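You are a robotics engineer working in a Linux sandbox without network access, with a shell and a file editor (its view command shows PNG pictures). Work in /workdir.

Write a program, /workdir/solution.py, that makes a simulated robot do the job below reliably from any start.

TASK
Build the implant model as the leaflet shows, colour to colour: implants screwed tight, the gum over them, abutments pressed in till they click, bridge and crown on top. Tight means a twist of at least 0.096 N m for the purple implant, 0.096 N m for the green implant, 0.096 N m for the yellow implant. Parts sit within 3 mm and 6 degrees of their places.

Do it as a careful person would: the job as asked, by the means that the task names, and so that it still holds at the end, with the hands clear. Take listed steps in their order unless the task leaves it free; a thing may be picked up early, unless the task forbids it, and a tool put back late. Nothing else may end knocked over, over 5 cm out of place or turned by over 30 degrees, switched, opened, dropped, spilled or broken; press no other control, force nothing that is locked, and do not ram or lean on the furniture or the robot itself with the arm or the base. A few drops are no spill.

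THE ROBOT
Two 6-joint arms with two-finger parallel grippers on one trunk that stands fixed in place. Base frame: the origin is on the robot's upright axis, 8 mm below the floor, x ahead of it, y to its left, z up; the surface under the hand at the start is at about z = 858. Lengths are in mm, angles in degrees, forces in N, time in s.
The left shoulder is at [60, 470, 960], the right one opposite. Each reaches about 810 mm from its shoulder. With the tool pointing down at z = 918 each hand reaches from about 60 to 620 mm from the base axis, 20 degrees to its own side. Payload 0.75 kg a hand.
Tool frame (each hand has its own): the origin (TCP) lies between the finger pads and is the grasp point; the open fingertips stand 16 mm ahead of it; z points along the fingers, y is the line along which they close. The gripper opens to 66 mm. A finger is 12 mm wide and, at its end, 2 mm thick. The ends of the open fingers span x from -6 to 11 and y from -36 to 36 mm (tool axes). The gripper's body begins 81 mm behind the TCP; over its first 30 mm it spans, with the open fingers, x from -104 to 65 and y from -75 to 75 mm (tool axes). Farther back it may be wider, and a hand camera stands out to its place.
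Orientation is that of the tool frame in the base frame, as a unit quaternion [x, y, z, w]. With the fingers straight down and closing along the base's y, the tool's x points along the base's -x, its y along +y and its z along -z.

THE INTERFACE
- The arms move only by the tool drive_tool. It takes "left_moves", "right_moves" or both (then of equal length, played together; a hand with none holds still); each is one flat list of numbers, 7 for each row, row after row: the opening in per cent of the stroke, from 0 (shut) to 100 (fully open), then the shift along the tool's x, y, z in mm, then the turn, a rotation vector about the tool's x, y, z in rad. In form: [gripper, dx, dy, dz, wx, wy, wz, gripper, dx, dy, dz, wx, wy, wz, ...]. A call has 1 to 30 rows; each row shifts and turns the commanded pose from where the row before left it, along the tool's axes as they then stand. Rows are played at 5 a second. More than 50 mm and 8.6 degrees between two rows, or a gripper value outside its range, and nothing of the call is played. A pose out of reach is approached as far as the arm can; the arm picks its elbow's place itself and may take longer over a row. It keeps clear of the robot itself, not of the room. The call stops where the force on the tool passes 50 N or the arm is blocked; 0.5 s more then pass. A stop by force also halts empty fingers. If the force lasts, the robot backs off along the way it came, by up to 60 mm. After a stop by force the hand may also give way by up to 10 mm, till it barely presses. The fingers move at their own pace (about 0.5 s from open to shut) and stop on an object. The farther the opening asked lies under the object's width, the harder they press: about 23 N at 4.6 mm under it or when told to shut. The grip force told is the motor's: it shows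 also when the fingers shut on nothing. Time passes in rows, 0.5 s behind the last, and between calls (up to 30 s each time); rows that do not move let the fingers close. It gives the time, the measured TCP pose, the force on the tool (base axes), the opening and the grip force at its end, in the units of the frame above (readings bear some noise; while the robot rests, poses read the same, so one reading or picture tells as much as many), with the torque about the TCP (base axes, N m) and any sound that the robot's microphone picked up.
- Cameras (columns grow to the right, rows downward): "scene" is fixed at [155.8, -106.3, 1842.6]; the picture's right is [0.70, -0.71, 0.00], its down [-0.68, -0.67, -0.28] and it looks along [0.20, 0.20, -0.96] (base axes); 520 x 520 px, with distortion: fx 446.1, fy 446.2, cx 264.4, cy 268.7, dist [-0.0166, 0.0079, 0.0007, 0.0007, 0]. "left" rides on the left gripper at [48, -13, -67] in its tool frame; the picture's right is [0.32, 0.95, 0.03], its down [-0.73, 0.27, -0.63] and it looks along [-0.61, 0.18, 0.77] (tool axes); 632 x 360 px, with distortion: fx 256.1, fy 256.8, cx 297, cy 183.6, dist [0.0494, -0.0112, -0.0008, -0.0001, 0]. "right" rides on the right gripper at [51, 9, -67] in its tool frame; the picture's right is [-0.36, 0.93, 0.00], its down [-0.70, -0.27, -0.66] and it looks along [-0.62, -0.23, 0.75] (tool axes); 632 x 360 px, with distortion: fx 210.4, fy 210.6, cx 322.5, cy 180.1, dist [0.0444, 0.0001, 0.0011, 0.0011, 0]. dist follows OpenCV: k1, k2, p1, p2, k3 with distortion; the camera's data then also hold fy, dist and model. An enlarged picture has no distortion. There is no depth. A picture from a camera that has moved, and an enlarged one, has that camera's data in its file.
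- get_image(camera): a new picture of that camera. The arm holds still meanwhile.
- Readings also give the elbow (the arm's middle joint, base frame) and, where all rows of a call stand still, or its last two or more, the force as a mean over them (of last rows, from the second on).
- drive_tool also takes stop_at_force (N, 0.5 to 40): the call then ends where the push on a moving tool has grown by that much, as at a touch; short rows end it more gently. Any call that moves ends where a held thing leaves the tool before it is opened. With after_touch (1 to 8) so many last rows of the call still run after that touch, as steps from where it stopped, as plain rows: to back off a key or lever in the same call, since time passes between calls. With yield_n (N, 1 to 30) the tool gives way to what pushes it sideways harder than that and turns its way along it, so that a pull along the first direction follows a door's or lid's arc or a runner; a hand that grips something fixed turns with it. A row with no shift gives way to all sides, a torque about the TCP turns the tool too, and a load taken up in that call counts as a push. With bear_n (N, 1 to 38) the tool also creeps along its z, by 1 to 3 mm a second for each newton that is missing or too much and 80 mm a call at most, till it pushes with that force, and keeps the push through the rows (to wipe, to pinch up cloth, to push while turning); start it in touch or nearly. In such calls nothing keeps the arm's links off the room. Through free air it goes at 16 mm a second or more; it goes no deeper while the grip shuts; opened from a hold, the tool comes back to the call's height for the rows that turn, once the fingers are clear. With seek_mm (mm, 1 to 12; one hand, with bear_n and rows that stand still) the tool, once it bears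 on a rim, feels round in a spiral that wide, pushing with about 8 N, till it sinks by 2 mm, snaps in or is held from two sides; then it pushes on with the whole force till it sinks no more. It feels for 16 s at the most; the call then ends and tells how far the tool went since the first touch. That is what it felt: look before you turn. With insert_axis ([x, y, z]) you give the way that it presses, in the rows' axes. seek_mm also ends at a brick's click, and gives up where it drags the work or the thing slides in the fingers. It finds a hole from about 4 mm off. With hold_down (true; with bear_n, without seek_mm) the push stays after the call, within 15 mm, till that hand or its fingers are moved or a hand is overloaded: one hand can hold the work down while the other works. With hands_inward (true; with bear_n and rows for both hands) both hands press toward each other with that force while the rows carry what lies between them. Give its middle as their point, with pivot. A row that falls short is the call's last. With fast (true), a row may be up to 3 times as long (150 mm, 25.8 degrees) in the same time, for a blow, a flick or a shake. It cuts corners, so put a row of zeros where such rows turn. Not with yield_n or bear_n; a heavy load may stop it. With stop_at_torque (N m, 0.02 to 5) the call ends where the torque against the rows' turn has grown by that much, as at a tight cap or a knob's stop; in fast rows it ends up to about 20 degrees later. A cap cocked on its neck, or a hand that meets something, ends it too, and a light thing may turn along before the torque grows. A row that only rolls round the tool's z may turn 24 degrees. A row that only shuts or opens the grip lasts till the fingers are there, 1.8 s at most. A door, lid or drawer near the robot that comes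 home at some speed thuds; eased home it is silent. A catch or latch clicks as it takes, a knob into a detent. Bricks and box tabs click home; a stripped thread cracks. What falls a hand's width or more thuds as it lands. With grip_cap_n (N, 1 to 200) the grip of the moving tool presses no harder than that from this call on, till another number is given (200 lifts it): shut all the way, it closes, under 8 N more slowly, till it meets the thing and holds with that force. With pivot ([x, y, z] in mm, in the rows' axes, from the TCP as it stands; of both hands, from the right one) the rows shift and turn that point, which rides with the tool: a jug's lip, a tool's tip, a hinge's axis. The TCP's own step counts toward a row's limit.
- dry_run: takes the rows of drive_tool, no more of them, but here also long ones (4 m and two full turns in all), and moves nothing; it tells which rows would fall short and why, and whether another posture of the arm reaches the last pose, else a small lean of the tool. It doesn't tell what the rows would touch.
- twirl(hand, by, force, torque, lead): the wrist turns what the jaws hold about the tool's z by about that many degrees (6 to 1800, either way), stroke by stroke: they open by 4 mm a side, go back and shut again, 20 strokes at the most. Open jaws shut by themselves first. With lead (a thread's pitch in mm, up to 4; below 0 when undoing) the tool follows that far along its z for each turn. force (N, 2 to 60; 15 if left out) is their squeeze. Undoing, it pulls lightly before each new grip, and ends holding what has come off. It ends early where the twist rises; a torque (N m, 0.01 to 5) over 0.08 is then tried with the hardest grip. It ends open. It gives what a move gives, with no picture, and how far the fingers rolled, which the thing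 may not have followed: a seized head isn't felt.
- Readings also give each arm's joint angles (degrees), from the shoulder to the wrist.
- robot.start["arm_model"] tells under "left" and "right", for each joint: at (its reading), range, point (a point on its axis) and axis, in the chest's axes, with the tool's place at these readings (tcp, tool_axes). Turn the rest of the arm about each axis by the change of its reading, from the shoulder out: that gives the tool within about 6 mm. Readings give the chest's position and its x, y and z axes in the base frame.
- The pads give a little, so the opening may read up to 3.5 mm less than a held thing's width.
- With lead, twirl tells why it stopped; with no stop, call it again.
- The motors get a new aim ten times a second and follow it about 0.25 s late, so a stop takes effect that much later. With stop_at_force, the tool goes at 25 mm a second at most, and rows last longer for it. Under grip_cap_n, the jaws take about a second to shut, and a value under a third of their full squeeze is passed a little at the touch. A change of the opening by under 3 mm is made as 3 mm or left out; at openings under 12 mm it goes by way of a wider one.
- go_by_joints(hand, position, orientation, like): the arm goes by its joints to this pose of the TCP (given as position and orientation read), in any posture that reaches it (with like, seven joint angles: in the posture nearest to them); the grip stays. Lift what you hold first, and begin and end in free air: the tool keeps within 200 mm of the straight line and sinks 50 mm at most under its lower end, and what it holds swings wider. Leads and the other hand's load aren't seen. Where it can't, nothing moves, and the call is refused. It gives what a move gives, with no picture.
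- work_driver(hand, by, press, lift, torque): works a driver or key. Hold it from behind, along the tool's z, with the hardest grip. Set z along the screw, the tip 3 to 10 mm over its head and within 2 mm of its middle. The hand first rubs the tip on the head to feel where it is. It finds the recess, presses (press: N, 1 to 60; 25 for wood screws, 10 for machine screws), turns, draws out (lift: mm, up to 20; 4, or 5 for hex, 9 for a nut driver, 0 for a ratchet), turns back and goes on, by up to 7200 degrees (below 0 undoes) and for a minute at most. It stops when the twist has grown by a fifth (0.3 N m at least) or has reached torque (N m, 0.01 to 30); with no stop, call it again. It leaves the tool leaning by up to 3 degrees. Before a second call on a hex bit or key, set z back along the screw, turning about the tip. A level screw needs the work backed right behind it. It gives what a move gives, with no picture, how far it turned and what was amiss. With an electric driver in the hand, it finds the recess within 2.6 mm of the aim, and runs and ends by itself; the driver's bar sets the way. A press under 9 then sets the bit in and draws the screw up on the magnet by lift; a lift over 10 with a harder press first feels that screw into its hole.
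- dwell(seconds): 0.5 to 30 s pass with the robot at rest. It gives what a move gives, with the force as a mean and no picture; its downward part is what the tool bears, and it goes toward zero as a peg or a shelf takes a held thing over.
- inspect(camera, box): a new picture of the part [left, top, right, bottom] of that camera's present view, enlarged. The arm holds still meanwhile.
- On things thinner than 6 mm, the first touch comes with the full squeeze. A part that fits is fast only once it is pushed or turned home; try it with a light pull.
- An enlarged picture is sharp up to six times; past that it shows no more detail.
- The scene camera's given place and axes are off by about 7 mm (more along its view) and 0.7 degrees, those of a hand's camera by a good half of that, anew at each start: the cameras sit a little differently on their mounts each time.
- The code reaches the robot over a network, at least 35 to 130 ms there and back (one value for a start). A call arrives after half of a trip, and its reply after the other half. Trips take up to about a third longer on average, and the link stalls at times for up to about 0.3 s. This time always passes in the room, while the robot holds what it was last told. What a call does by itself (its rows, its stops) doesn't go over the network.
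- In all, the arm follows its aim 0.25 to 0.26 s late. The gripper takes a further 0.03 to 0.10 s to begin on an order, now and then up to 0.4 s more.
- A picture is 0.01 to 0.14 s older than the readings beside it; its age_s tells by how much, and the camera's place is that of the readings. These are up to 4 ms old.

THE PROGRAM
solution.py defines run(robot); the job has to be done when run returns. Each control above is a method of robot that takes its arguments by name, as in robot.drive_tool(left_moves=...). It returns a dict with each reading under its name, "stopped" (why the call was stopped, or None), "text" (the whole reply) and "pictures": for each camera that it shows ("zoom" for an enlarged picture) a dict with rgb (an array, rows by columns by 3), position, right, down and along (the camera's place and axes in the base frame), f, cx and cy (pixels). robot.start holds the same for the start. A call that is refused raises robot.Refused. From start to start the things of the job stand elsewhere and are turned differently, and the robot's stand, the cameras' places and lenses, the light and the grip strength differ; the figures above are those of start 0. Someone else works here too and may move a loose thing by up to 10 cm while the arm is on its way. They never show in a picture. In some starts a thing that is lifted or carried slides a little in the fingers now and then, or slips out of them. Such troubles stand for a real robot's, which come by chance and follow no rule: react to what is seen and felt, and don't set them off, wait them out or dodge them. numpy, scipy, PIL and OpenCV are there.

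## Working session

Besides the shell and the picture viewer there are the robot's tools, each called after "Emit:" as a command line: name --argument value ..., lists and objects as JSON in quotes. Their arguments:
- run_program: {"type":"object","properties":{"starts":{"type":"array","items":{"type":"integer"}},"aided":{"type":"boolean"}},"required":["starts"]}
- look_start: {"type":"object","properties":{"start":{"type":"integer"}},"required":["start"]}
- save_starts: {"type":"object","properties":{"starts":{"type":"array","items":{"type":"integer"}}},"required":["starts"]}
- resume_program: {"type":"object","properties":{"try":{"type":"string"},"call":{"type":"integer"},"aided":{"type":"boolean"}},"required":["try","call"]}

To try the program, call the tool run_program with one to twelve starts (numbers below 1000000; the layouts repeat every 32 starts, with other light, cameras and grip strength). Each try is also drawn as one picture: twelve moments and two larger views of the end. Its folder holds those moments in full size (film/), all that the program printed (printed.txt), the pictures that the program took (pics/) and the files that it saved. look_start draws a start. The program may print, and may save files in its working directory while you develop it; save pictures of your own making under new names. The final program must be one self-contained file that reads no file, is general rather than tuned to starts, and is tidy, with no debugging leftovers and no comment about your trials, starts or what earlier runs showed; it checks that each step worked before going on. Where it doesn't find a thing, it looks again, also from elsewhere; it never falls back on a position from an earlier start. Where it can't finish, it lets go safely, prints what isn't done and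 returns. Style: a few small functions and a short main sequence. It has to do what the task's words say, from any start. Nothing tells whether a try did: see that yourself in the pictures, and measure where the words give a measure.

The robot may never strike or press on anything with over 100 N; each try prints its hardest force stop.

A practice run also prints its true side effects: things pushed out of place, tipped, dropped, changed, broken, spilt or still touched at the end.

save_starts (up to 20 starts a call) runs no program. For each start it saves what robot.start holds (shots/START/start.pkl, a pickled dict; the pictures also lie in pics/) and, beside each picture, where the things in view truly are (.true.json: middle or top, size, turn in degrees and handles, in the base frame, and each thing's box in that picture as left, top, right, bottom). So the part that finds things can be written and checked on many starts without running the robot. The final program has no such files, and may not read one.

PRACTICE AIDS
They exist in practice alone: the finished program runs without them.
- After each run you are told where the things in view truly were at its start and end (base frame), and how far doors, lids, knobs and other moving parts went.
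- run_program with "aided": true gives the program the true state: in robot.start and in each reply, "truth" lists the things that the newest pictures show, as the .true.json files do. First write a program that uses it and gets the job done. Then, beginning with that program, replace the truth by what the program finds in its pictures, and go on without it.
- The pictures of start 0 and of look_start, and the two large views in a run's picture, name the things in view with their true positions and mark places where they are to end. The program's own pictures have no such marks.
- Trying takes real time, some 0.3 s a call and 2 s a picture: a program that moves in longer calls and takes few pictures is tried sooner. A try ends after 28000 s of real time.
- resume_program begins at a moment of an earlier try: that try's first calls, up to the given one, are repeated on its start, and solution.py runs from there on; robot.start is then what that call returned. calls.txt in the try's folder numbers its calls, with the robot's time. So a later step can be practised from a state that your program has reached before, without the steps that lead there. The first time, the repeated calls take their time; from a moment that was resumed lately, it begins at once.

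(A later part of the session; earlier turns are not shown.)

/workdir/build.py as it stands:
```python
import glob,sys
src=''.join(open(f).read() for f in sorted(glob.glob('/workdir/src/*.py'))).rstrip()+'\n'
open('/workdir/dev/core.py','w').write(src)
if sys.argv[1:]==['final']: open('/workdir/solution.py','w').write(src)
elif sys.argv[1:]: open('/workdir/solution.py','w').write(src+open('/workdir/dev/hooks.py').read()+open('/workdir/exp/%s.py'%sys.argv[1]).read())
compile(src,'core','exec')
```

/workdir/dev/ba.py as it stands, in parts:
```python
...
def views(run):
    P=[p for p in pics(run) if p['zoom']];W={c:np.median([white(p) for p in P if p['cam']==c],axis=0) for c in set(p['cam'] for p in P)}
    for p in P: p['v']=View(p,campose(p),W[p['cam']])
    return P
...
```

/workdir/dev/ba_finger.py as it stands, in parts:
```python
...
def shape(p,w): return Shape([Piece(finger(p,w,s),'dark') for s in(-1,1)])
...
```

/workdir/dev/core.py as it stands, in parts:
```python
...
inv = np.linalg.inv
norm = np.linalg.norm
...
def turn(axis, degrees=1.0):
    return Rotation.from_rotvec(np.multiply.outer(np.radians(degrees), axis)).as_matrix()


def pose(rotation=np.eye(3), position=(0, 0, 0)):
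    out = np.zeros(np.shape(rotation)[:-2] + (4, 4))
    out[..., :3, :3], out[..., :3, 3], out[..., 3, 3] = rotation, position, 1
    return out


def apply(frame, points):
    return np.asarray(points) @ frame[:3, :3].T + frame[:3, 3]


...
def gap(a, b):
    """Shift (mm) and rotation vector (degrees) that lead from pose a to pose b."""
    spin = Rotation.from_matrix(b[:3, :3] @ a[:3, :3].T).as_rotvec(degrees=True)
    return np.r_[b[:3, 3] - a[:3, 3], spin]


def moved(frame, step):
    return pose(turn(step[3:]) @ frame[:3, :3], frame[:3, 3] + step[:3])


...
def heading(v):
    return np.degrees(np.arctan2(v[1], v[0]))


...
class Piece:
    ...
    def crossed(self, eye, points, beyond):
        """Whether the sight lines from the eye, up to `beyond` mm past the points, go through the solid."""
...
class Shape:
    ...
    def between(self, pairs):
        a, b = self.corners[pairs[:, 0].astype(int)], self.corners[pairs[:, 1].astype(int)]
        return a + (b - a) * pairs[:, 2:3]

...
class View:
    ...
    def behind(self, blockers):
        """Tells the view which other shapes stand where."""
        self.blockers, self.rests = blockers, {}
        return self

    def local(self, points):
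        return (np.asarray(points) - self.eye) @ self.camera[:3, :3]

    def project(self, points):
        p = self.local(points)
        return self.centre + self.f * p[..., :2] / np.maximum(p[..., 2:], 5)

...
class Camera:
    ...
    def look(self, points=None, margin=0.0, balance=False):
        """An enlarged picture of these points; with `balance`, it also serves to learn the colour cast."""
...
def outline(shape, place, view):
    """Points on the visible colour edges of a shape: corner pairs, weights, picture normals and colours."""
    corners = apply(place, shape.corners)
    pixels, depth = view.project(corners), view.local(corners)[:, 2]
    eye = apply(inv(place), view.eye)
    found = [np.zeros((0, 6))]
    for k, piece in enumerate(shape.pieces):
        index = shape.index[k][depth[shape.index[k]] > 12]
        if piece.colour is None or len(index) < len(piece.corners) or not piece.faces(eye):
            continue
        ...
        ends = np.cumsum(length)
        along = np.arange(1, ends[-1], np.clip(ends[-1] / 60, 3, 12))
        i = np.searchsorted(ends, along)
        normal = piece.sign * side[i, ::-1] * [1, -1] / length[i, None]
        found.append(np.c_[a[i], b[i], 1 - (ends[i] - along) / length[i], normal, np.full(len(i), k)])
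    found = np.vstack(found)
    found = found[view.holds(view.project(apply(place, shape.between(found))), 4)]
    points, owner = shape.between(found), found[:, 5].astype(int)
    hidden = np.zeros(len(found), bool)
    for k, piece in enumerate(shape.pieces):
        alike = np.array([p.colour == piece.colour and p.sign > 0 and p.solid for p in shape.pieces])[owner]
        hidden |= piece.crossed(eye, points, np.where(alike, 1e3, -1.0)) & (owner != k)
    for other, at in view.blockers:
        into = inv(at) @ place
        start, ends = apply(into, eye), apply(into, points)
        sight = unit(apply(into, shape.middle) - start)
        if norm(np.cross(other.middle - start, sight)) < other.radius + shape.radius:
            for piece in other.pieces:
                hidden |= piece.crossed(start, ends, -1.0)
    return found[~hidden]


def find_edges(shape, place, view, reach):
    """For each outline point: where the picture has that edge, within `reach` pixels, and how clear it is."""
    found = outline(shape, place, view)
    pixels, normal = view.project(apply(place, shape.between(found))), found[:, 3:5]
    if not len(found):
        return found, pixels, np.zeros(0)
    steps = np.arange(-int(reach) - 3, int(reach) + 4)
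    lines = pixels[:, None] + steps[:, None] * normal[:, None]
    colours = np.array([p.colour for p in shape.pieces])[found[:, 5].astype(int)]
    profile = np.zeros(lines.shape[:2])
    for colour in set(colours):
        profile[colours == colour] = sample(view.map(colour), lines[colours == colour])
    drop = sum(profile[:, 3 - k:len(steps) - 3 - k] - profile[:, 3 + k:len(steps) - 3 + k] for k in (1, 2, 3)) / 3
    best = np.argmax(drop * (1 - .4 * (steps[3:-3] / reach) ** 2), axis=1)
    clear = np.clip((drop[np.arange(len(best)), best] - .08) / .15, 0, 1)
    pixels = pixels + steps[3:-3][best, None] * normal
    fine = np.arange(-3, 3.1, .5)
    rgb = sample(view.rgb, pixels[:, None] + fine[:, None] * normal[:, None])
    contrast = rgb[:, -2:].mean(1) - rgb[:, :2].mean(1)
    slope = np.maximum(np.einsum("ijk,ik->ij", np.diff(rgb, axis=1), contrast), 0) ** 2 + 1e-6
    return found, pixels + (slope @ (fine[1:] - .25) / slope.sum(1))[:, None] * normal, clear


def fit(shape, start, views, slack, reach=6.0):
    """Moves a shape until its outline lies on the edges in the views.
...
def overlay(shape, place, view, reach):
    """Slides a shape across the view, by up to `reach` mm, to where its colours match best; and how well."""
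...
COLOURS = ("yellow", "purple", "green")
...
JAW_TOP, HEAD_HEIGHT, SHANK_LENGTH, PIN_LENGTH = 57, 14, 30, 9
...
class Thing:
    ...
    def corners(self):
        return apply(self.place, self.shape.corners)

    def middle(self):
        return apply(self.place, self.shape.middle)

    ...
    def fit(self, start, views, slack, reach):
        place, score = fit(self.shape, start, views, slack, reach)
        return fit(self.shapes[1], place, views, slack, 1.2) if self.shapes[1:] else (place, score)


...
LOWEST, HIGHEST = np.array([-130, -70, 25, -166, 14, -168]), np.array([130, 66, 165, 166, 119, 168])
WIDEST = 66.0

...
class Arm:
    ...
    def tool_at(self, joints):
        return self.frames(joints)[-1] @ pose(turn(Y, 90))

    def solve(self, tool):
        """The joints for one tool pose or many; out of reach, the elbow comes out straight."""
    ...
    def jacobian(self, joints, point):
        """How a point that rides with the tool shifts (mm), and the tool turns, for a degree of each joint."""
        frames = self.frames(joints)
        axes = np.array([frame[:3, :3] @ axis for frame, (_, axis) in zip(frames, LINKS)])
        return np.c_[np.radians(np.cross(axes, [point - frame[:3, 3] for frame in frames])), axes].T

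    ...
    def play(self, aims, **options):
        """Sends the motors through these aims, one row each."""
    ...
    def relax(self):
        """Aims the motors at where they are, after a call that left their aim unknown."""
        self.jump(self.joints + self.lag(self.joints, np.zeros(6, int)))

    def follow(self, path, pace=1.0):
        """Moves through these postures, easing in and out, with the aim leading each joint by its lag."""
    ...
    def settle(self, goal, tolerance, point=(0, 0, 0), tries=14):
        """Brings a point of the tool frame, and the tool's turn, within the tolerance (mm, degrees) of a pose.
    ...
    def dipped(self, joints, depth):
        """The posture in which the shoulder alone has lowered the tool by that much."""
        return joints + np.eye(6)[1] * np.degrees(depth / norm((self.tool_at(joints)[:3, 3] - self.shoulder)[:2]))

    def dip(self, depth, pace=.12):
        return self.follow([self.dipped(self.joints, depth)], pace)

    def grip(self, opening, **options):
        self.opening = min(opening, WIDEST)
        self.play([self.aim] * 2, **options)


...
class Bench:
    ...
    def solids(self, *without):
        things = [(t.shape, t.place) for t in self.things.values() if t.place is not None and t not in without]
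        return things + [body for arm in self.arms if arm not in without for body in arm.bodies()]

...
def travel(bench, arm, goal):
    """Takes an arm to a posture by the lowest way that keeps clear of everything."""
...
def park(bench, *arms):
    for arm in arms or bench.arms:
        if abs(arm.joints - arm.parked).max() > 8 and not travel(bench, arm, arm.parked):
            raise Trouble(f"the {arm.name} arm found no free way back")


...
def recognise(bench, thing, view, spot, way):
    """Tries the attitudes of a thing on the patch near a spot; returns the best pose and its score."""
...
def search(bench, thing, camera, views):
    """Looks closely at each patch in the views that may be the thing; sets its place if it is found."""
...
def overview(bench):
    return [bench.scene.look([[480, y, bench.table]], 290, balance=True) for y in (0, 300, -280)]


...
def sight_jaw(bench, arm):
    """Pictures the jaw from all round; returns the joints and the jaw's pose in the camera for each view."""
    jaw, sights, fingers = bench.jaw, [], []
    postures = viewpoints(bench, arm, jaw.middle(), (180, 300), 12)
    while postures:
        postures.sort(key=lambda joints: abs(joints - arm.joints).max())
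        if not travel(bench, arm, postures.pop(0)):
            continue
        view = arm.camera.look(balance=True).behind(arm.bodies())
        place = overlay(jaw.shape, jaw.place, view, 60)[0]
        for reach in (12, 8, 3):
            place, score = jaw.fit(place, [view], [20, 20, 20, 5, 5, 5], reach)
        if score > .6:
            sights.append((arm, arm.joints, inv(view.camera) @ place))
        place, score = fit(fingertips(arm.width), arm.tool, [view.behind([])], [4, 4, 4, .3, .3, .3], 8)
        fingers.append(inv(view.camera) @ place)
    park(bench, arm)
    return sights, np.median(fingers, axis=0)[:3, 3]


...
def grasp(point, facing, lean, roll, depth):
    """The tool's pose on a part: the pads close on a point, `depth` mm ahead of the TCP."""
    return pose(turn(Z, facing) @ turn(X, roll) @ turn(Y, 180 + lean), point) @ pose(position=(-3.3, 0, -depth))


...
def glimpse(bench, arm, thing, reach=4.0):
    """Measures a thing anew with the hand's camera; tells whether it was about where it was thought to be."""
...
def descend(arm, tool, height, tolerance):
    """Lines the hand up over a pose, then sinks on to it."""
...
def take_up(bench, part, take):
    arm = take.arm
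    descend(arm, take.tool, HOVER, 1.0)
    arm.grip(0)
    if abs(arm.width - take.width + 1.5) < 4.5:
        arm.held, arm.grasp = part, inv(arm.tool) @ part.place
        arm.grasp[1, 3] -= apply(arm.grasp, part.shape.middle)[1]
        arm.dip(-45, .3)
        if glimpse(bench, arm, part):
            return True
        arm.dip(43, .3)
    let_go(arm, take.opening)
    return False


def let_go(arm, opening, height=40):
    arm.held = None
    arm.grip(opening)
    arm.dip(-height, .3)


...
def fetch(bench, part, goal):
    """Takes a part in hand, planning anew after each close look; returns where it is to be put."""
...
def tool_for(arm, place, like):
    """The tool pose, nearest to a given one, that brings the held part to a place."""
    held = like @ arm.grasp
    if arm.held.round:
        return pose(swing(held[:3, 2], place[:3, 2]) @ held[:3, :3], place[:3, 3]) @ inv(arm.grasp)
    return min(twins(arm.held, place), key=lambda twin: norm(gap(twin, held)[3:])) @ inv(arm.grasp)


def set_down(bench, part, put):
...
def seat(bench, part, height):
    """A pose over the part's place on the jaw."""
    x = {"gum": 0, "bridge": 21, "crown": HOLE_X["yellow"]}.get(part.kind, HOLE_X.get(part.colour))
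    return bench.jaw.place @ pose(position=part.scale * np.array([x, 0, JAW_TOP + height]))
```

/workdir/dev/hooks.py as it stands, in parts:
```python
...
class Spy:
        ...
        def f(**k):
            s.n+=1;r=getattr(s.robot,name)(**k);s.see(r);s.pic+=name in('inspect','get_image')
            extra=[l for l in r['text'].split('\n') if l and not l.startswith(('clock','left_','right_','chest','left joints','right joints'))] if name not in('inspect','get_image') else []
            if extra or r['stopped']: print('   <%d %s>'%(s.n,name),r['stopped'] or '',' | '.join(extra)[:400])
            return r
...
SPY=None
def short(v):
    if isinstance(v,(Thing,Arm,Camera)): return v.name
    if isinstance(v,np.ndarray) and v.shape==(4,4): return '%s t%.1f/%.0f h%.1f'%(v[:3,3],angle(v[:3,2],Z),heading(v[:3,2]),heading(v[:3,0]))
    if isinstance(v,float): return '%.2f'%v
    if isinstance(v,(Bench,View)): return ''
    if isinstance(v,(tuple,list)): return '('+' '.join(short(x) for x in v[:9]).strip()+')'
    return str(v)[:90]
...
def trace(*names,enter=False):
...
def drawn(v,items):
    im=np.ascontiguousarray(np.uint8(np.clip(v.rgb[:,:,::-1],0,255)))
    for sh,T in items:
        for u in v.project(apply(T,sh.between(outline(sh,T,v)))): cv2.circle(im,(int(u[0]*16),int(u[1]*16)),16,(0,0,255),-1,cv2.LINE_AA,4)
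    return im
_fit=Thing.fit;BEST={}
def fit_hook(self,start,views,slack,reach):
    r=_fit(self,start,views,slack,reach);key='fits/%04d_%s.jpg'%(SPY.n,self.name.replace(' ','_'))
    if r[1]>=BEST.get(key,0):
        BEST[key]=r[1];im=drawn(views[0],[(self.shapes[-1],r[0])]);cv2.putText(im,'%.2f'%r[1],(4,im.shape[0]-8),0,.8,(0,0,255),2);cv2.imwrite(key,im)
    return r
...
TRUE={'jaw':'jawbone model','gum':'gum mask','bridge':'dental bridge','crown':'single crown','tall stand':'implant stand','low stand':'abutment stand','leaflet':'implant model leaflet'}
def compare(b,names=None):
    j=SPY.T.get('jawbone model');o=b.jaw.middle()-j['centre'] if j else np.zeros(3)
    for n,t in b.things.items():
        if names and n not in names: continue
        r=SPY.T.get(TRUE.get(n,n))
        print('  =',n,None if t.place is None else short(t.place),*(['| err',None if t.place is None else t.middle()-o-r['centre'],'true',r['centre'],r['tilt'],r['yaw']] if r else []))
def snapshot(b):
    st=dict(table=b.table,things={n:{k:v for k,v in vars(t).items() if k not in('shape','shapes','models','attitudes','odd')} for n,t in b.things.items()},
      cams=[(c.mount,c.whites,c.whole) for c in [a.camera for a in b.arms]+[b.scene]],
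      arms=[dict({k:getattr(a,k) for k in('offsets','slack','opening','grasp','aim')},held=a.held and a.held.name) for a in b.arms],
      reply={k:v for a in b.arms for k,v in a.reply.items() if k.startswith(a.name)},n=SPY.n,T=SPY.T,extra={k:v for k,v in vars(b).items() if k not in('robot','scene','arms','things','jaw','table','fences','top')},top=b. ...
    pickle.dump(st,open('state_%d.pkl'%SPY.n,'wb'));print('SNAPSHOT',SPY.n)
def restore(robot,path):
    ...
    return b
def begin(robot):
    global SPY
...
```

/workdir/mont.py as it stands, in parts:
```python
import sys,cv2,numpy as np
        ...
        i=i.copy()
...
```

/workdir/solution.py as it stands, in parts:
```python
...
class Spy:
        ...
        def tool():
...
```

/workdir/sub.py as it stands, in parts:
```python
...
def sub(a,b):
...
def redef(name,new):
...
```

```bash
cd /workdir
cat dev/../sub.py; cat > src/90_task.py <<'EOF'
# ---------------------------------------------------------------- the steps of the job

PITCH, THREAD, TIGHT = 4, 10.5, .3
ENTRY = {"implant": 0, "gum": HEAD_HEIGHT, "abutment": HEAD_HEIGHT, "bridge": 35, "crown": 35}
LOOSE = {"implant": THREAD - SHANK_LENGTH, "gum": 0, "abutment": 8, "bridge": 17, "crown": 17}
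HOME = {**LOOSE, "implant": -SHANK_LENGTH, "abutment": HEAD_HEIGHT - PIN_LENGTH}


def sight(bench, arm):
    """Measures the jaw anew; what is mounted goes with it."""
    before, seen = inv(bench.jaw.place), glimpse(bench, arm, bench.jaw)
    for thing in bench.things.values():
        if thing.mounted:
            thing.place = bench.jaw.place @ before @ thing.place
    return seen


def height(bench, part):
    return (inv(seat(bench, part, 0)) @ part.place)[2, 3] / part.scale


def insert(bench, part, put):
    """Lowers the held part on to its place and lets go once it has sunk in."""
    arm, entry, loose = put.arm, ENTRY[part.kind], LOOSE[part.kind]

    def above(clearance):
        return arm.dipped(arm.solve(tool_for(arm, seat(bench, part, entry - 3), put.tool)), -3 - clearance)

    if not travel(bench, arm, above(30)):
        return False
    for attempt in range(4):
        if not glimpse(bench, arm, part) or not sight(bench, arm):
            return False
        arm.follow([above(5)], .2)
        arm.settle(arm.tool_at(above(5)), [.5, .5, 2, 1.2, 1.2, 4 if part.round else .5], arm.grasp[:3, 3])
        arm.dip((height(bench, part) - loose) * part.scale + 1)
        glimpse(bench, arm, part)
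        if height(bench, part) < (entry + 2 * loose) / 3:
            let_go(arm, put.opening, 25)
            part.place, part.mounted = seat(bench, part, loose), True
            return True
        arm.follow([above(12)], .2)
    return False


def upright(arm, point, roll):
    """The posture with the fingers straight down and their tips at a point."""
    return arm.solve(pose(turn(Z, heading(point - arm.shoulder) - roll) @ turn(Y, 180), point + 16 * Z))


def twist(arm):
    return arm.reply[f"{arm.name}_moment"][2]


def tighten(bench, part):
    """Screws an implant in, stroke by stroke, until the wrist feels it tight."""
    arm, roll, turned = min(bench.arms, key=lambda arm: norm(arm.shoulder - part.middle())), np.eye(6)[5], 0

    def on_head():
        part.place = seat(bench, part, max(LOOSE["implant"] - PITCH * turned / 360, HOME["implant"]))
        return upright(arm, apply(part.place, (SHANK_LENGTH + 3.5) * part.scale * Z), -160)

    arm.opening = 34
    if not travel(bench, arm, arm.dipped(on_head(), -30)):
        return False
    for stroke in range(8):
        sight(bench, arm)
        descend(arm, arm.tool_at(on_head()), 0 if stroke else 16, .6)
        arm.grip(0, grip_cap_n=12)
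        if abs(arm.width - 24 * part.scale + .7) > 2:
            break
        start = arm.joints[5]
        if not arm.play([arm.dipped(arm.aim + by * roll, by / 360 * PITCH * part.scale) for by in range(8, 305, 8)],
                        stop_at_torque=.13):
            for _ in range(12):
                arm.play([arm.aim + roll * np.clip(14 * (TIGHT - twist(arm)), .6, 2)] * 3)
                if twist(arm) > TIGHT:
                    let_go(arm, 34)
                    part.place = seat(bench, part, HOME["implant"])
                    return True
        turned += arm.joints[5] - start
        arm.grip(34)
        arm.follow([np.r_[arm.joints[:5], -160]])
    let_go(arm, 34)
    return False


EOF
python - <<'EOF'
from sub import *
sub('''    def grip(self, opening, **options):
        self.opening = min(opening, WIDEST)
        self.play([self.aim] * 2, **options)''','''    def grip(self, opening, force=200):
        self.opening = min(opening, WIDEST)
        self.play([self.aim] * 2, grip_cap_n=force)''')
sub('arm.grip(0, grip_cap_n=12)','arm.grip(0, 12)')
EOF
cat >> dev/hooks.py <<'EOF'
def st(arm,tag=''): print('   ',tag,SPY.n,'tool',short(arm.tool),'lag',np.round(arm.aim+arm.offsets-arm.joints,1),'w',arm.width,'F',arm.reply[arm.name+'_contact_force'],arm.reply[arm.name+'_moment'],arm.held and short(inv(seat(B,arm.held,0))@arm.held.place) or '')
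def tr(b,*names):
    b.scene.look(b.jaw.corners(),20)
    print('    T',*[(n,r['centre'],r['tilt'],r['yaw']) for n in ('jaw',)+names for r in [SPY.T[TRUE.get(n,n)]]])
def after(name,f):
    owner,_,n=name.rpartition('.');o=getattr(globals()[owner],n) if owner else globals()[n]
    def g(*a,**k):
        r=o(*a,**k);f(*a);return r
    setattr(globals()[owner],n,g) if owner else globals().update({n:g})
EOF
cat > exp/tw.py <<'EOF'

trace('glimpse','travel')
trace('tighten','insert','fetch',enter=True)
after('Arm.dip',lambda a,*_:st(a,'dip'));after('twist',lambda a:print('   tw',SPY.n,a.joints[5].round(1),a.reply[a.name+'_moment'][2]))
def run(robot):
    global B
    robot=begin(robot);B=b=restore(robot,'/workdir/runs/013_start10/state_159.pkl')
    for c in COLOURS: p=b.things[c+' implant'];p.place=seat(b,p,-19.5);p.mounted=True
    for c in COLOURS:
        if c=='green':park(b)
        tighten(b,b.things[c+' implant']);tr(b,c+' implant')
    park(b);tr(b,*[c+' implant' for c in COLOURS]);snapshot(b)
    part=b.things['gum'];goal=seat(b,part,3);put=fetch(b,part,goal)
    if put and put.place is goal: insert(b,part,put)
    park(b);tr(b,'gum');snapshot(b)
EOF
python build.py tw
```

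```text
import glob
def sub(a,b):
    hits=[f for f in glob.glob('/workdir/src/*.py')+['/workdir/dev/hooks.py'] if a in open(f).read()]
    assert len(hits)==1,(len(hits),a)
    s=open(hits[0]).read();assert s.count(a)==1,(s.count(a),a);open(hits[0],'w').write(s.replace(a,b))
def redef(name,new):
    "replace a def (top-level or method) by new text"
    import re
    hits=[(f,m) for f in glob.glob('/workdir/src/*.py') for m in re.finditer(r'^( *)def %s\('%name,open(f).read(),re.M)]
    ind=len(new)-len(new.lstrip(' '))
    if new: hits=[h for h in hits if len(h[1][1])==ind]
    assert len(hits)==1,(len(hits),name)
    f,m=hits[0];s=open(f).read();e=re.compile(r'\n+(?= {0,%d}[^ \n])|\n+\Z'%len(m[1])).search(s,m.end())
    open(f,'w').write(s[:m.start()]+(new.rstrip('\n')+s[e.start():] if new else s[e.end():]))
```

Emit:
resume_program --try "013_start10" --call 159 --aided true

```text
start 10: the program ran to its end; ended at 657 s after 250 calls; force stops 0; side effects: none; picture: runs/016_start10/film.png
truly, at the start (base frame, mm): gum mask middle [390.0, -242.0, 864.0], turned -13.0 degrees; single crown middle [433.0, 348.0, 872.0], turned 22.0 degrees; dental bridge middle [341.0, 282.0, 872.0], turned 178.0 degrees; purple implant middle [467.0, 292.0, 867.0], turned 51.0 degrees; green implant middle [451.0, 79.0, 867.0], turned -89.0 degrees; yellow implant middle [329.0, 339.0, 866.0], turned 6.0 degrees; green abutment middle [514.0, -137.0, 865.0], turned 39.0 degrees; yellow abutment middle [474.0, -230.0, 871.0], turned -97.0 degrees; purple abutment middle [397.0, -199.0, 865.0], turned 139.0 degrees; jawbone model middle [360.0, 35.0, 884.0], turned -93.0 degrees; implant stand middle [388.0, 204.0, 874.0], turned -85.0 degrees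; abutment stand middle [443.0, -155.0, 866.0], turned -110.0 degrees; end lamp lower arm middle [634.0, -84.0, 1134.0], turned to 0.0 degrees (shut -30.0, open 30.0); implant model leaflet middle [612.0, 223.0, 986.0], turned -90.0 degrees; end lamp swivel middle [603.0, -105.0, 902.0], turned to 0.0 degrees (shut -70.0, open 70.0)
truly, at the end (base frame, mm): gum mask middle [355.0, 38.0, 918.0], turned -93.0 degrees; single crown middle [433.0, 348.0, 872.0], turned 22.0 degrees; dental bridge middle [341.0, 282.0, 872.0], turned 178.0 degrees; purple implant middle [357.0, 59.0, 904.0], turned -68.0 degrees; green implant middle [352.0, -22.0, 904.0], turned -175.0 degrees; yellow implant middle [359.0, 100.0, 904.0], turned -178.0 degrees; green abutment middle [514.0, -137.0, 865.0], turned 39.0 degrees; yellow abutment middle [478.0, -205.0, 871.0], turned -93.0 degrees; purple abutment middle [397.0, -199.0, 865.0], turned 139.0 degrees; jawbone model middle [356.0, 39.0, 884.0], turned -93.0 degrees; implant stand middle [388.0, 204.0, 874.0], turned -85.0 degrees; abutment stand middle [443.0, -154.0, 866.0], turned -110.0 degrees
truly, parts that move: end lamp lower arm turns from -30 (shut) to 30 (open) degrees: 0 at the start, 0 to 0 on the way, 0 at the end; end lamp swivel turns from -70 (shut) to 70 (open) degrees: 0 at the start, 0 to 0 on the way, 0 at the end
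```

```bash
cd /workdir && cat > o.sh <<'EOF'
#!/bin/bash
cat runs/$1*/out.txt | uniq | cut -c1-${2:-230} | sed 's/\.0\b//g; s/  */ /g'
EOF
chmod +x o.sh; ./o.sh 016
```

```text
[159 227s] tighten(yellow implant)
 [160 231s] travel(left [ -51. 22.6 75.2 -0. 78.6 -160. ]) -> True
 [161 231s] glimpse(left jaw) -> True
 [172 258s] glimpse(left jaw) -> True
 [183 283s] glimpse(left jaw) -> True
 [194 308s] glimpse(left jaw) -> True
 <199 drive_tool> stopped in row 7 (left hand): the torque grew by the amount asked; the commanded pose is now the measured one stopped in row 7 (left hand): the torque grew by the amount asked; the commanded pose is now the mea
 tw 200 -110.7 -0.01
 tw 201 -109.5 0.17
 tw 202 -107.7 0.22
 tw 203 -106.5 0.21
 tw 204 -105.3 0.21
 tw 205 -104.2 0.2
 tw 206 -102.9 0.19
 tw 207 -101.2 0.22
 tw 208 -100.3 0.24
 tw 209 -99.4 0.27
 tw 210 -99.1 0.29
 tw 211 -98.5 0.32
 dip 213 tool [357.9 99.3 972.5] t175.6/-47 h-134.1 lag [ 0.1 -2.6 -0.4 -0.1 -0. -0.1] w 34 F [7.5, -10.4, -0.3] [0.17, 0.11, -0.01] 
 tighten -> True
 T ('jaw', [357, 38, 884], 0, -92) ('yellow implant', [360, 99, 904], 0, -177)
[214 333s] tighten(purple implant)
 [215 336s] travel(left [ -54. 28.7 65.7 -0. 82.3 -160. ]) -> True
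 [216 336s] glimpse(left jaw) -> True
 [235 372s] glimpse(left jaw) -> True
 [249 401s] glimpse(left jaw) -> True
 [258 426s] glimpse(left jaw) -> True
 <263 drive_tool> stopped in row 3 (left hand): the torque grew by the amount asked; the commanded pose is now the measured one stopped in row 3 (left hand): the torque grew by the amount asked; the commanded pose is now the mea
 tw 264 -142.2 -0.06
 tw 265 -140.6 0.11
 tw 266 -138.8 0.07
 tw 267 -136.7 0.11
 tw 268 -134.8 0.13
 tw 269 -132.7 0.11
 tw 270 -130.7 0.1
 tw 271 -128.9 0.11
 tw 272 -126.8 0.22
 tw 273 -126 0.22
 tw 274 -124.6 0.22
 tw 275 -123.9 0.2
 tw 276 -122.1 0.24
 [279 454s] glimpse(left jaw) -> True
 <283 drive_tool> stopped in row 2 (left hand): the torque grew by the amount asked; the commanded pose is now the measured one stopped in row 2 (left hand): the torque grew by the amount asked; the commanded pose is now the mea
 tw 284 -158.8 0.14
 tw 285 -157.8 0.31
 dip 287 tool [357.8 58.9 974.9] t175.1/-45 h-78.2 lag [ 0. -2.6 -0.5 0. 0. 0. ] w 34.3 F [0.7, -1.4, -5.5] [-0.22, -0.03, -0.01] 
 tighten -> True
 T ('jaw', [357, 40, 884], 0, -92) ('purple implant', [358, 60, 904], 0, -67)
[289 470s] travel(left [-85 -12 100 0 92 0]) -> True
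[289 470s] tighten(green implant)
 [290 474s] travel(right [ 56.9 36.6 52.1 -0. 88.1 -160. ]) -> True
 [291 474s] glimpse(right jaw) -> True
 [311 510s] glimpse(right jaw) -> True
 [327 540s] glimpse(right jaw) -> True
 [336 563s] glimpse(right jaw) -> True
 <349 drive_tool> stopped in row 6 (right hand): the torque grew by the amount asked; the commanded pose is now the measured one stopped in row 6 (right hand): the torque grew by the amount asked; the commanded pose is now the m
 tw 350 -121 -0.02
 tw 351 -119.9 0.3
 tw 352 -119.3 0.21
 tw 353 -118 0.24
 tw 354 -117.3 0.24
 tw 355 -116.6 0.26
 tw 356 -115.9 0.22
 tw 357 -114.7 0.28
 tw 358 -113.9 0.19
 tw 359 -113 0.28
 tw 360 -112.2 0.28
 tw 361 -111.8 0.29
 tw 362 -111.2 0.29
 [365 598s] glimpse(right jaw) -> True
 <372 drive_tool> stopped in row 2 (right hand): the torque grew by the amount asked; the commanded pose is now the measured one stopped in row 2 (right hand): the torque grew by the amount asked; the commanded pose is now the m
 tw 373 -157.7 -0.03
 tw 374 -156.5 0.24
 tw 375 -155.8 0.27
 tw 376 -155.2 0.27
 tw 377 -154.5 0.28
 tw 378 -154.1 0.27
 tw 379 -153.6 0.31
 dip 381 tool [349.4 -18.8 981.7] t176.1/50 h30.1 lag [-0.1 -2.8 -0.3 0.3 -0.1 -0.2] w 33.7 F [8.3, 14.1, 1.7] [-0.11, -0.03, 0.01] 
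 tighten -> True
 T ('jaw', [356, 39, 884], 0, -93) ('green implant', [352, -22, 904], 0, -175)
[383 621s] travel(right [ 85 -12 100 0 92 0]) -> True
 T ('jaw', [356, 39, 884], 0, -93) ('yellow implant', [359, 100, 904], 0, -178) ('purple implant', [357, 59, 904], 0, -68) ('green implant', [352, -22, 904], 0, -175)
SNAPSHOT 384
[384 621s] fetch(gum [355.2 40.7 915.6] t0.3/113 h-93.2)
 [385 625s] travel(right [27.1 27.2 85. 12.4 83.8 36.6]) -> True
 [386 625s] glimpse(right gum) -> True
 dip 393 tool [ 415.8 -239.2 923.4] t164.6/156 h168.2 lag [-0.1 -2.6 -0.8 0.1 0.4 -0. ] w 45.9 F [4.2, 2.6, -6.7] [0.06, -0.37, -0.03] [271.9 57.7 -9.4] t6/-63 h80.1
 [394 636s] glimpse(right gum) -> True
 fetch -> (-2.18 right [354. 19.9 931.7] t160.3/86 h86.9 54.04 46.04 [355.2 40.7 915.6] t0.3/113 h-93.2)
[394 636s] insert(gum (-2.18 right [354. 19.9 931.7] t160.3/86 h86.9 54.04 46.04 [355.2 40.7 915.6] t0.3/113 h-93.2))
 [395 640s] travel(right [ 55.5 30.5 65.5 11.4 63.9 145.2]) -> True
 [396 640s] glimpse(right gum) -> True
 [397 640s] glimpse(right jaw) -> True
 dip 404 tool [353.6 19.9 931.4] t160.5/88 h86.6 lag [ 0.1 0.1 -0.9 0. 0.6 0.1] w 45.9 F [-0.7, -1.5, 2.9] [-0.21, 0.16, 0.06] [0.5 0. 1.9] t0.5/123 h0.1
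 [405 649s] glimpse(right gum) -> True
 dip 407 tool [352.9 20.2 962.2] t158/84 h87.4 lag [ 0. -2.7 -0.7 -0.1 -0.1 0.2] w 54.1 F [6.6, 10.3, -2] [-0.3, 0.12, 0.04] 
 insert -> True
[408 657s] travel(right [ 85 -12 100 0 92 0]) -> True
 T ('jaw', [356, 39, 884], 0, -93) ('gum', [355, 38, 918], 0, -93)
SNAPSHOT 409
```

```bash
cd /workdir && cat > exp/ab.py <<'EOF'

trace('glimpse','travel','search','plan_move')
trace('tighten','insert','fetch','set_down',enter=True)
after('Arm.dip',lambda a,*_:st(a,'dip'))
def run(robot):
    global B
    robot=begin(robot);B=b=restore(robot,'/workdir/runs/016_start10/state_409.pkl')
    part=b.things['green abutment']
    for k in range(4):
        goal=seat(b,part,11);put=fetch(b,part,goal)
        if put and put.place is goal: break
        if put: set_down(b,part,put);glimpse(b,put.arm,part)
        else: park(b);search(b,part,b.scene,overview(b))
        compare(b,[part.name])
    else: return
    if not insert(b,part,put): return
    park(b);tr(b,part.name);snapshot(b)
    arm=b.arms[1];arm.opening=26
    q=lambda:upright(arm,apply(part.place,14*part.scale*Z),0)
    travel(b,arm,arm.dipped(q(),-30));sight(b,arm);descend(arm,arm.tool_at(q()),20,.7);arm.grip(0);st(arm,'grip')
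    J=arm.jacobian(arm.joints,arm.tool[:3,3])[2]
    K=np.array([43,265,227,78,37,10.4])*1000*np.radians(1)**2
    for k in range(16):
        arm.play([arm.aim-J/K*3]*4);st(arm,'press')
        if 'click' in arm.reply['text']: print(arm.reply['text'],arm.reply.keys());break
    arm.camera.look();arm.relax();st(arm,'relax');arm.dip(-2);arm.dip(-2);arm.relax();let_go(arm,26);arm.camera.look();park(b);tr(b,part.name);snapshot(b)
EOF
python build.py ab
```

```text
(no output)
```

Emit:
resume_program --try "016_start10" --call 409 --aided true

```text
start 10: the program ran to its end; ended at 714 s after 41 calls; force stops 0; side effects: im abutment green is still touched; picture: runs/017_start10/film.png
truly, at the start (base frame, mm): gum mask middle [390.0, -242.0, 864.0], turned -13.0 degrees; single crown middle [433.0, 348.0, 872.0], turned 22.0 degrees; dental bridge middle [341.0, 282.0, 872.0], turned 178.0 degrees; purple implant middle [467.0, 292.0, 867.0], turned 51.0 degrees; green implant middle [451.0, 79.0, 867.0], turned -89.0 degrees; yellow implant middle [329.0, 339.0, 866.0], turned 6.0 degrees; green abutment middle [514.0, -137.0, 865.0], turned 39.0 degrees; yellow abutment middle [474.0, -230.0, 871.0], turned -97.0 degrees; purple abutment middle [397.0, -199.0, 865.0], turned 139.0 degrees; jawbone model middle [360.0, 35.0, 884.0], turned -93.0 degrees; implant stand middle [388.0, 204.0, 874.0], turned -85.0 degrees; abutment stand middle [443.0, -155.0, 866.0], turned -110.0 degrees; end lamp lower arm middle [634.0, -84.0, 1134.0], turned to 0.0 degrees (shut -30.0, open 30.0); implant model leaflet middle [612.0, 223.0, 986.0], turned -90.0 degrees; end lamp swivel middle [603.0, -105.0, 902.0], turned to 0.0 degrees (shut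 -70.0, open 70.0)
truly, at the end (base frame, mm): gum mask middle [355.0, 38.0, 918.0], turned -94.0 degrees; single crown middle [433.0, 348.0, 872.0], turned 22.0 degrees; dental bridge middle [341.0, 282.0, 872.0], turned 178.0 degrees; purple implant middle [357.0, 59.0, 904.0], turned -68.0 degrees; green implant middle [352.0, -22.0, 904.0], turned -175.0 degrees; yellow implant middle [359.0, 100.0, 904.0], turned -178.0 degrees; green abutment middle [353.0, -13.0, 940.0], turned 39.0 degrees; yellow abutment middle [478.0, -205.0, 871.0], turned -93.0 degrees; purple abutment middle [397.0, -199.0, 865.0], turned 139.0 degrees; jawbone model middle [356.0, 39.0, 884.0], turned -93.0 degrees; abutment stand middle [443.0, -154.0, 866.0], turned -110.0 degrees; implant stand middle [388.0, 204.0, 874.0], turned -85.0 degrees; end lamp swivel middle [603.0, -105.0, 902.0], turned to 0.0 degrees (shut -70.0, open 70.0); end lamp lower arm middle [634.0, -84.0, 1134.0], turned to 0.0 degrees (shut -30.0, open 30.0); implant model leaflet middle [612.0, 223.0, 986.0], turned -90.0 degrees
truly, parts that move: end lamp lower arm turns from -30 (shut) to 30 (open) degrees: 0 at the start, 0 to 0 on the way, 0 at the end; end lamp swivel turns from -70 (shut) to 70 (open) degrees: 0 at the start, 0 to 0 on the way, 0 at the end
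```

```bash
cd /workdir && ./o.sh 017
```

```text
[409 657s] fetch(green abutment [351.6 -19.7 923.7] t0.4/113 h-93.4)
 [409 657s] plan_move(green abutment [351.6 -19.7 923.7] t0.4/113 h-93.4) -> ((-3.97 right [ 503.7 -124.8 874.8] t128.9/-48 h132.2 20.43 13.43 [ 521.4 -144.3 871.4] t103.6/132 h-29.6) (-2.59 right [355.2 -28.4 948.5] t127.9/113 
 [410 663s] travel(right [ 53.6 54.4 47.6 -49.7 91.2 106.5]) -> True
 [411 663s] glimpse(right green abutment) -> True
 [411 663s] plan_move(green abutment [351.6 -19.7 923.7] t0.4/113 h-93.4) -> ((-4.59 right [ 505.4 -125.3 874.1] t126.7/-47 h132.6 20.43 13.43 [ 523.3 -144.8 871.7] t105.8/133 h-37.7) (-2.59 right [355.2 -28.4 948.5] t127.9/113 
 dip 420 tool [ 507.4 -118.9 923.1] t127.1/-42 h126.2 lag [-0.1 -3.2 -0.5 -0.1 0. 0. ] w 11.9 F [2.3, 2.2, -5.9] [0, -0.1, 0.16] [108.3 181.8 3.9] t104.3/-135 h74.3
 [421 677s] glimpse(right green abutment) -> True
 fetch -> (-2.59 right [355.2 -28.4 948.5] t127.9/113 h112.9 21.43 13.43 [351.6 -19.7 923.7] t0.4/113 h-93.4)
[421 677s] insert(green abutment (-2.59 right [355.2 -28.4 948.5] t127.9/113 h112.9 21.43 13.43 [351.6 -19.7 923.7] t0.4/113 h-93.4))
 [422 683s] travel(right [40.8 22.6 87.6 54.4 60. 80.6]) -> True
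 [423 683s] glimpse(right green abutment) -> True
 [424 683s] glimpse(right jaw) -> True
 dip 427 tool [355.5 -28.2 950.9] t132.4/111 h115.9 lag [-0.1 0.3 -0.4 0.2 -0.1 -0.2] w 11.9 F [-9.6, -9.3, 4.1] [-0.06, -0.1, -0.08] [-0.8 0.1 11.6] t0.4/-169 h-157.3
 [428 688s] glimpse(right green abutment) -> True
 [430 691s] glimpse(right green abutment) -> True
 [431 691s] glimpse(right jaw) -> True
 dip 447 tool [357.9 -18.3 950.2] t115.2/97 h150.5 lag [ 0.2 2.2 -0.3 -1.6 -0.5 0.8] w 11.9 F [-0.6, -6.8, 19.9] [0.15, 0.29, 0.38] [-3.2 2.5 24.2] t1.8/-15 h-156.5
 [448 713s] glimpse(right green abutment) -> False
 [450 714s] glimpse(right green abutment) -> False
 insert -> False
```

```bash
cd /workdir && python mont.py /tmp/m.png 3 480 runs/017_start10/fits/*
```

```text
(no output)
```

View /tmp/m.png

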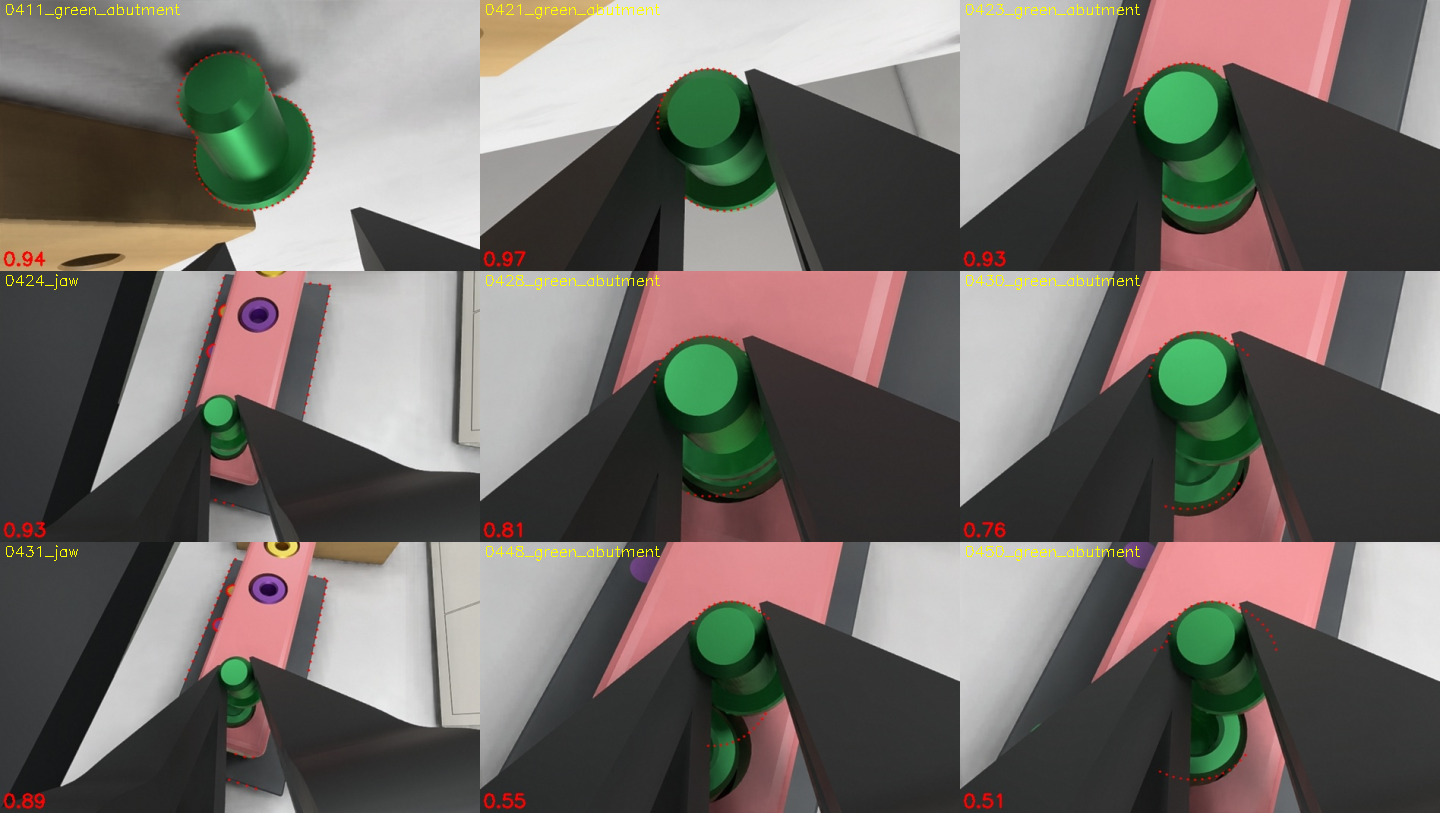

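```bash
cd /workdir && python - <<'EOF'
from sub import *
sub('''    hidden = np.zeros(len(found), bool)
    for k, piece in enumerate(shape.pieces):
        alike = np.array([p.colour == piece.colour and p.sign > 0 and p.solid for p in shape.pieces])[owner]
        hidden |= piece.crossed(eye, points, np.where(alike, 1e3, -1.0)) & (owner != k)
''','''    hidden = np.zeros(len(found), bool)
    colours = np.array([p.colour if p.solid else "" for p in shape.pieces])[owner]
    for k, piece in enumerate(shape.pieces):
        hidden |= piece.crossed(eye, points, np.where(colours == piece.colour, 1e3, -1.0)) & (owner != k)
    whole = np.sum(~hidden)
''')
sub('''                hidden |= piece.crossed(start, ends, -1.0)
    return found[~hidden]''','''                hidden |= piece.crossed(start, ends, np.where(colours == piece.colour, 1e3, -1.0))
    return found[~hidden], whole''')
sub('''corner pairs, weights, picture normals and colours."""''','''corner pairs, weights, picture normals and pieces.

    Also how many there would be without the other things."""''')
sub('''    found = outline(shape, place, view)
    pixels, normal''','''    found = outline(shape, place, view)[0]
    pixels, normal''')
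sub('outline(sh,T,v))','outline(sh,T,v)[0])')
redef('fit','''def fit(shape, start, view, slack, reach, axes=np.eye(3)):
    """Moves a shape until its outline lies on the edges in the view, which are sought within `reach` mm.

    slack: how far (mm, degrees) its middle is expected to be off on each of the axes. Returns its pose and
    the share of the outline that was matched."""
    middle, loose = pose(position=shape.middle), np.kron(np.eye(2), axes) / slack
    place, stiff = start, loose @ loose.T
    for stage in (1, 1, .5, .25, .12, 0):
        zoom = view.f / max(norm(apply(place, shape.middle) - view.eye), 30)
        pixels = np.clip(stage * reach * zoom, 3, 60)
        found, seen, clear = find_edges(shape, place, view, pixels)
        points, normal = shape.between(found), found[:, 3:5]
        for _ in range(3):
            world = apply(place, points)
            p = view.local(world)
            miss = np.sum(normal * (seen - view.project(world)), axis=1)
            slope = np.c_[normal, -np.sum(normal * p[:, :2], axis=1) / p[:, 2]] * view.f / p[:, 2:]
            slope = slope @ view.camera[:3, :3].T
            slope = np.c_[slope, np.radians(np.cross(world - apply(place, shape.middle), slope))]
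            weight = clear / (4 + .2 * zoom ** 2) / (1 + (2.5 * miss / pixels) ** 2) ** 2
            step = np.linalg.solve(stiff + slope.T @ (slope * weight[:, None]),
                                   stiff @ gap(place @ middle, start @ middle) + slope.T @ (miss * weight))
            place = moved(place @ middle, step) @ inv(middle)
    matched = clear / (1 + (miss / (1 + .15 * zoom)) ** 4)
    return place, matched.sum() / max(len(matched), 25, .3 * outline(shape, place, view)[1])''')
redef('fit','''    def fit(self, start, view, slack, reach, axes=np.eye(3)):
        place, score = fit(self.shape, start, view, slack, reach, axes)
        return fit(self.shapes[1], place, view, slack, 1.2, axes) if self.shapes[1:] else (place, score)''')
import glob,re
for f in glob.glob('src/*.py'):
    s=open(f).read().replace('[view], ','view, ').replace('[view.behind([])]','view.behind([])');open(f,'w').write(s)
sub('''def fit_hook(self,start,views,slack,reach):
    r=_fit(self,start,views,slack,reach)''','''def fit_hook(self,start,view,*a):
    r=_fit(self,start,view,*a)''')
sub('drawn(views[0]','drawn(view')
redef('glimpse','''def refit(thing, view, slack, axes=np.eye(3)):
    """Fits a thing from where it is thought to be, or else from where its colours are."""
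    found = thing.fit(thing.place, view, slack, 4, axes)
    if found[1] < .8:
        start = thing.fit(overlay(thing.shape, thing.place, view, 15)[0], view, slack, 8, axes)[0]
        found = max(found, thing.fit(start, view, slack, 4, axes), key=lambda f: f[1])
    return found


def glimpse(bench, arm, thing):
    """Measures a thing anew with the hand's camera; tells whether it was about where it was thought to be."""
    view = arm.camera.look(thing.corners(), 10).behind(bench.solids(thing))
    found = refit(thing, view, [5, 5, 3, 10, 10, 10] if thing.round else [5, 5, 3, .5, .5, 5])
    if found[1] < .7 and thing is not bench.jaw:
        found = max(found, recognise(bench, thing, view, thing.middle(), heading(thing.place[:, 0])), key=lambda f: f[1])
    if found[1] > .55:
        thing.place = found[0]
    return found[1] > .55


def check_hold(bench, arm):
    """Measures how the part sits between the pads; tells whether it is still there."""
    part = arm.held
    view = arm.camera.look(part.corners(), 10).behind(bench.solids(part))
    place, score = refit(part, view, [2, .5, 2, 1.5, 6, 1.5], arm.tool[:3, :3])
    if score > .55:
        part.place, arm.grasp = place, inv(arm.tool) @ place
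    return score > .55 and arm.width > 5''')
sub('''        if glimpse(bench, arm, part):
            return True
        arm.dip(43''','''        if check_hold(bench, arm):
            return True
        arm.dip(43''')
sub('''    def grip(self, opening, force=200):''','''    def push(self, newtons, point):
        """Adds a downward force at a point, by aiming each joint as far beyond as it will give."""
        self.play([self.aim - newtons * self.jacobian(self.joints, point)[2] / STIFFNESS] * 3)

    def grip(self, opening, force=200):''')
sub('WIDEST = 66.0','STIFFNESS = np.array([43, 265, 227, 78, 37, 10.4]) * 1000 * np.radians(1) ** 2\nWIDEST = 66.0')
redef('insert','''def insert(bench, part, put):
    """Lowers the held part on to its place and lets go once it has sunk in."""
    arm, entry, loose = put.arm, ENTRY[part.kind], LOOSE[part.kind]

    def above(clearance, aside=0):
        tool = tool_for(arm, seat(bench, part, entry - 3), put.tool) @ pose(position=aside * Y)
        return arm.dipped(arm.solve(tool), -3 - clearance)

    for attempt in range(4):
        hover = max((above(32, aside * part.round) for aside in (-26, 26)), key=joint_margin)
        if not (travel(bench, arm, hover) and check_hold(bench, arm) and sight(bench, arm)):
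            return False
        arm.follow([above(28), above(5)], .3)
        arm.settle(arm.tool_at(above(5)), [.5, .5, 2, 1.2, 1.2, 4 if part.round else .5], arm.grasp[:3, 3])
        arm.dip((height(bench, part) - loose) * part.scale + 1)
        return True''')
EOF
cat > exp/ab.py <<'EOF'

trace('glimpse','travel','search','check_hold')
trace('tighten','insert','fetch','set_down',enter=True)
after('Arm.dip',lambda a,*_:st(a,'dip'));after('check_hold',lambda b,a:print('   grasp',short(a.grasp)))
def run(robot):
    global B
    robot=begin(robot);B=b=restore(robot,'/workdir/runs/016_start10/state_409.pkl')
    part=b.things['green abutment']
    goal=seat(b,part,11);put=fetch(b,part,goal);arm=put.arm
    if not insert(b,part,put): return
    snapshot(b);q0=arm.joints;a0=arm.aim;np.set_printoptions(precision=2)
    print(arm.jacobian(arm.joints,part.middle())[:3]*57.3/1000)
    for k in range(12):
        arm.push(2.5,part.middle());print(arm.aim-a0,arm.joints-q0,arm.reply['right_contact_force'],arm.reply['right_moment'],short(inv(seat(B,arm.held,0))@arm.held.place))
    arm.camera.look();arm.relax();st(arm,'relax');check_hold(b,arm);let_go(arm,26);arm.camera.look();park(b);tr(b,part.name);snapshot(b)
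EOF
python build.py ab
```

```text
(no output)
```

Emit:
resume_program --try "016_start10" --call 409 --aided true

```text
start 10: the program ran to its end; ended at 688 s after 19 calls; force stops 0; side effects: im abutment green is still touched; picture: runs/018_start10/film.png
truly, at the start (base frame, mm): gum mask middle [390.0, -242.0, 864.0], turned -13.0 degrees; single crown middle [433.0, 348.0, 872.0], turned 22.0 degrees; dental bridge middle [341.0, 282.0, 872.0], turned 178.0 degrees; purple implant middle [467.0, 292.0, 867.0], turned 51.0 degrees; green implant middle [451.0, 79.0, 867.0], turned -89.0 degrees; yellow implant middle [329.0, 339.0, 866.0], turned 6.0 degrees; green abutment middle [514.0, -137.0, 865.0], turned 39.0 degrees; yellow abutment middle [474.0, -230.0, 871.0], turned -97.0 degrees; purple abutment middle [397.0, -199.0, 865.0], turned 139.0 degrees; jawbone model middle [360.0, 35.0, 884.0], turned -93.0 degrees; implant stand middle [388.0, 204.0, 874.0], turned -85.0 degrees; abutment stand middle [443.0, -155.0, 866.0], turned -110.0 degrees; end lamp lower arm middle [634.0, -84.0, 1134.0], turned to 0.0 degrees (shut -30.0, open 30.0); implant model leaflet middle [612.0, 223.0, 986.0], turned -90.0 degrees; end lamp swivel middle [603.0, -105.0, 902.0], turned to 0.0 degrees (shut -70.0, open 70.0)
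truly, at the end (base frame, mm): gum mask middle [355.0, 38.0, 918.0], turned -93.0 degrees; single crown middle [433.0, 348.0, 872.0], turned 22.0 degrees; dental bridge middle [341.0, 282.0, 872.0], turned 178.0 degrees; purple implant middle [357.0, 59.0, 904.0], turned -68.0 degrees; green implant middle [352.0, -22.0, 904.0], turned -175.0 degrees; yellow implant middle [359.0, 100.0, 904.0], turned -178.0 degrees; green abutment middle [330.0, -34.0, 968.0], turned 38.0 degrees; yellow abutment middle [478.0, -205.0, 871.0], turned -93.0 degrees; jawbone model middle [356.0, 39.0, 884.0], turned -93.0 degrees; abutment stand middle [443.0, -154.0, 866.0], turned -110.0 degrees; implant stand middle [388.0, 204.0, 874.0], turned -85.0 degrees; end lamp swivel middle [603.0, -105.0, 902.0], turned to 0.0 degrees (shut -70.0, open 70.0); end lamp lower arm middle [634.0, -84.0, 1134.0], turned to 0.0 degrees (shut -30.0, open 30.0); implant model leaflet middle [612.0, 223.0, 986.0], turned -90.0 degrees
truly, parts that move: end lamp lower arm turns from -30 (shut) to 30 (open) degrees: 0 at the start, 0 to 0 on the way, 0 at the end; end lamp swivel turns from -70 (shut) to 70 (open) degrees: 0 at the start, 0 to 0 on the way, 0 at the end
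```

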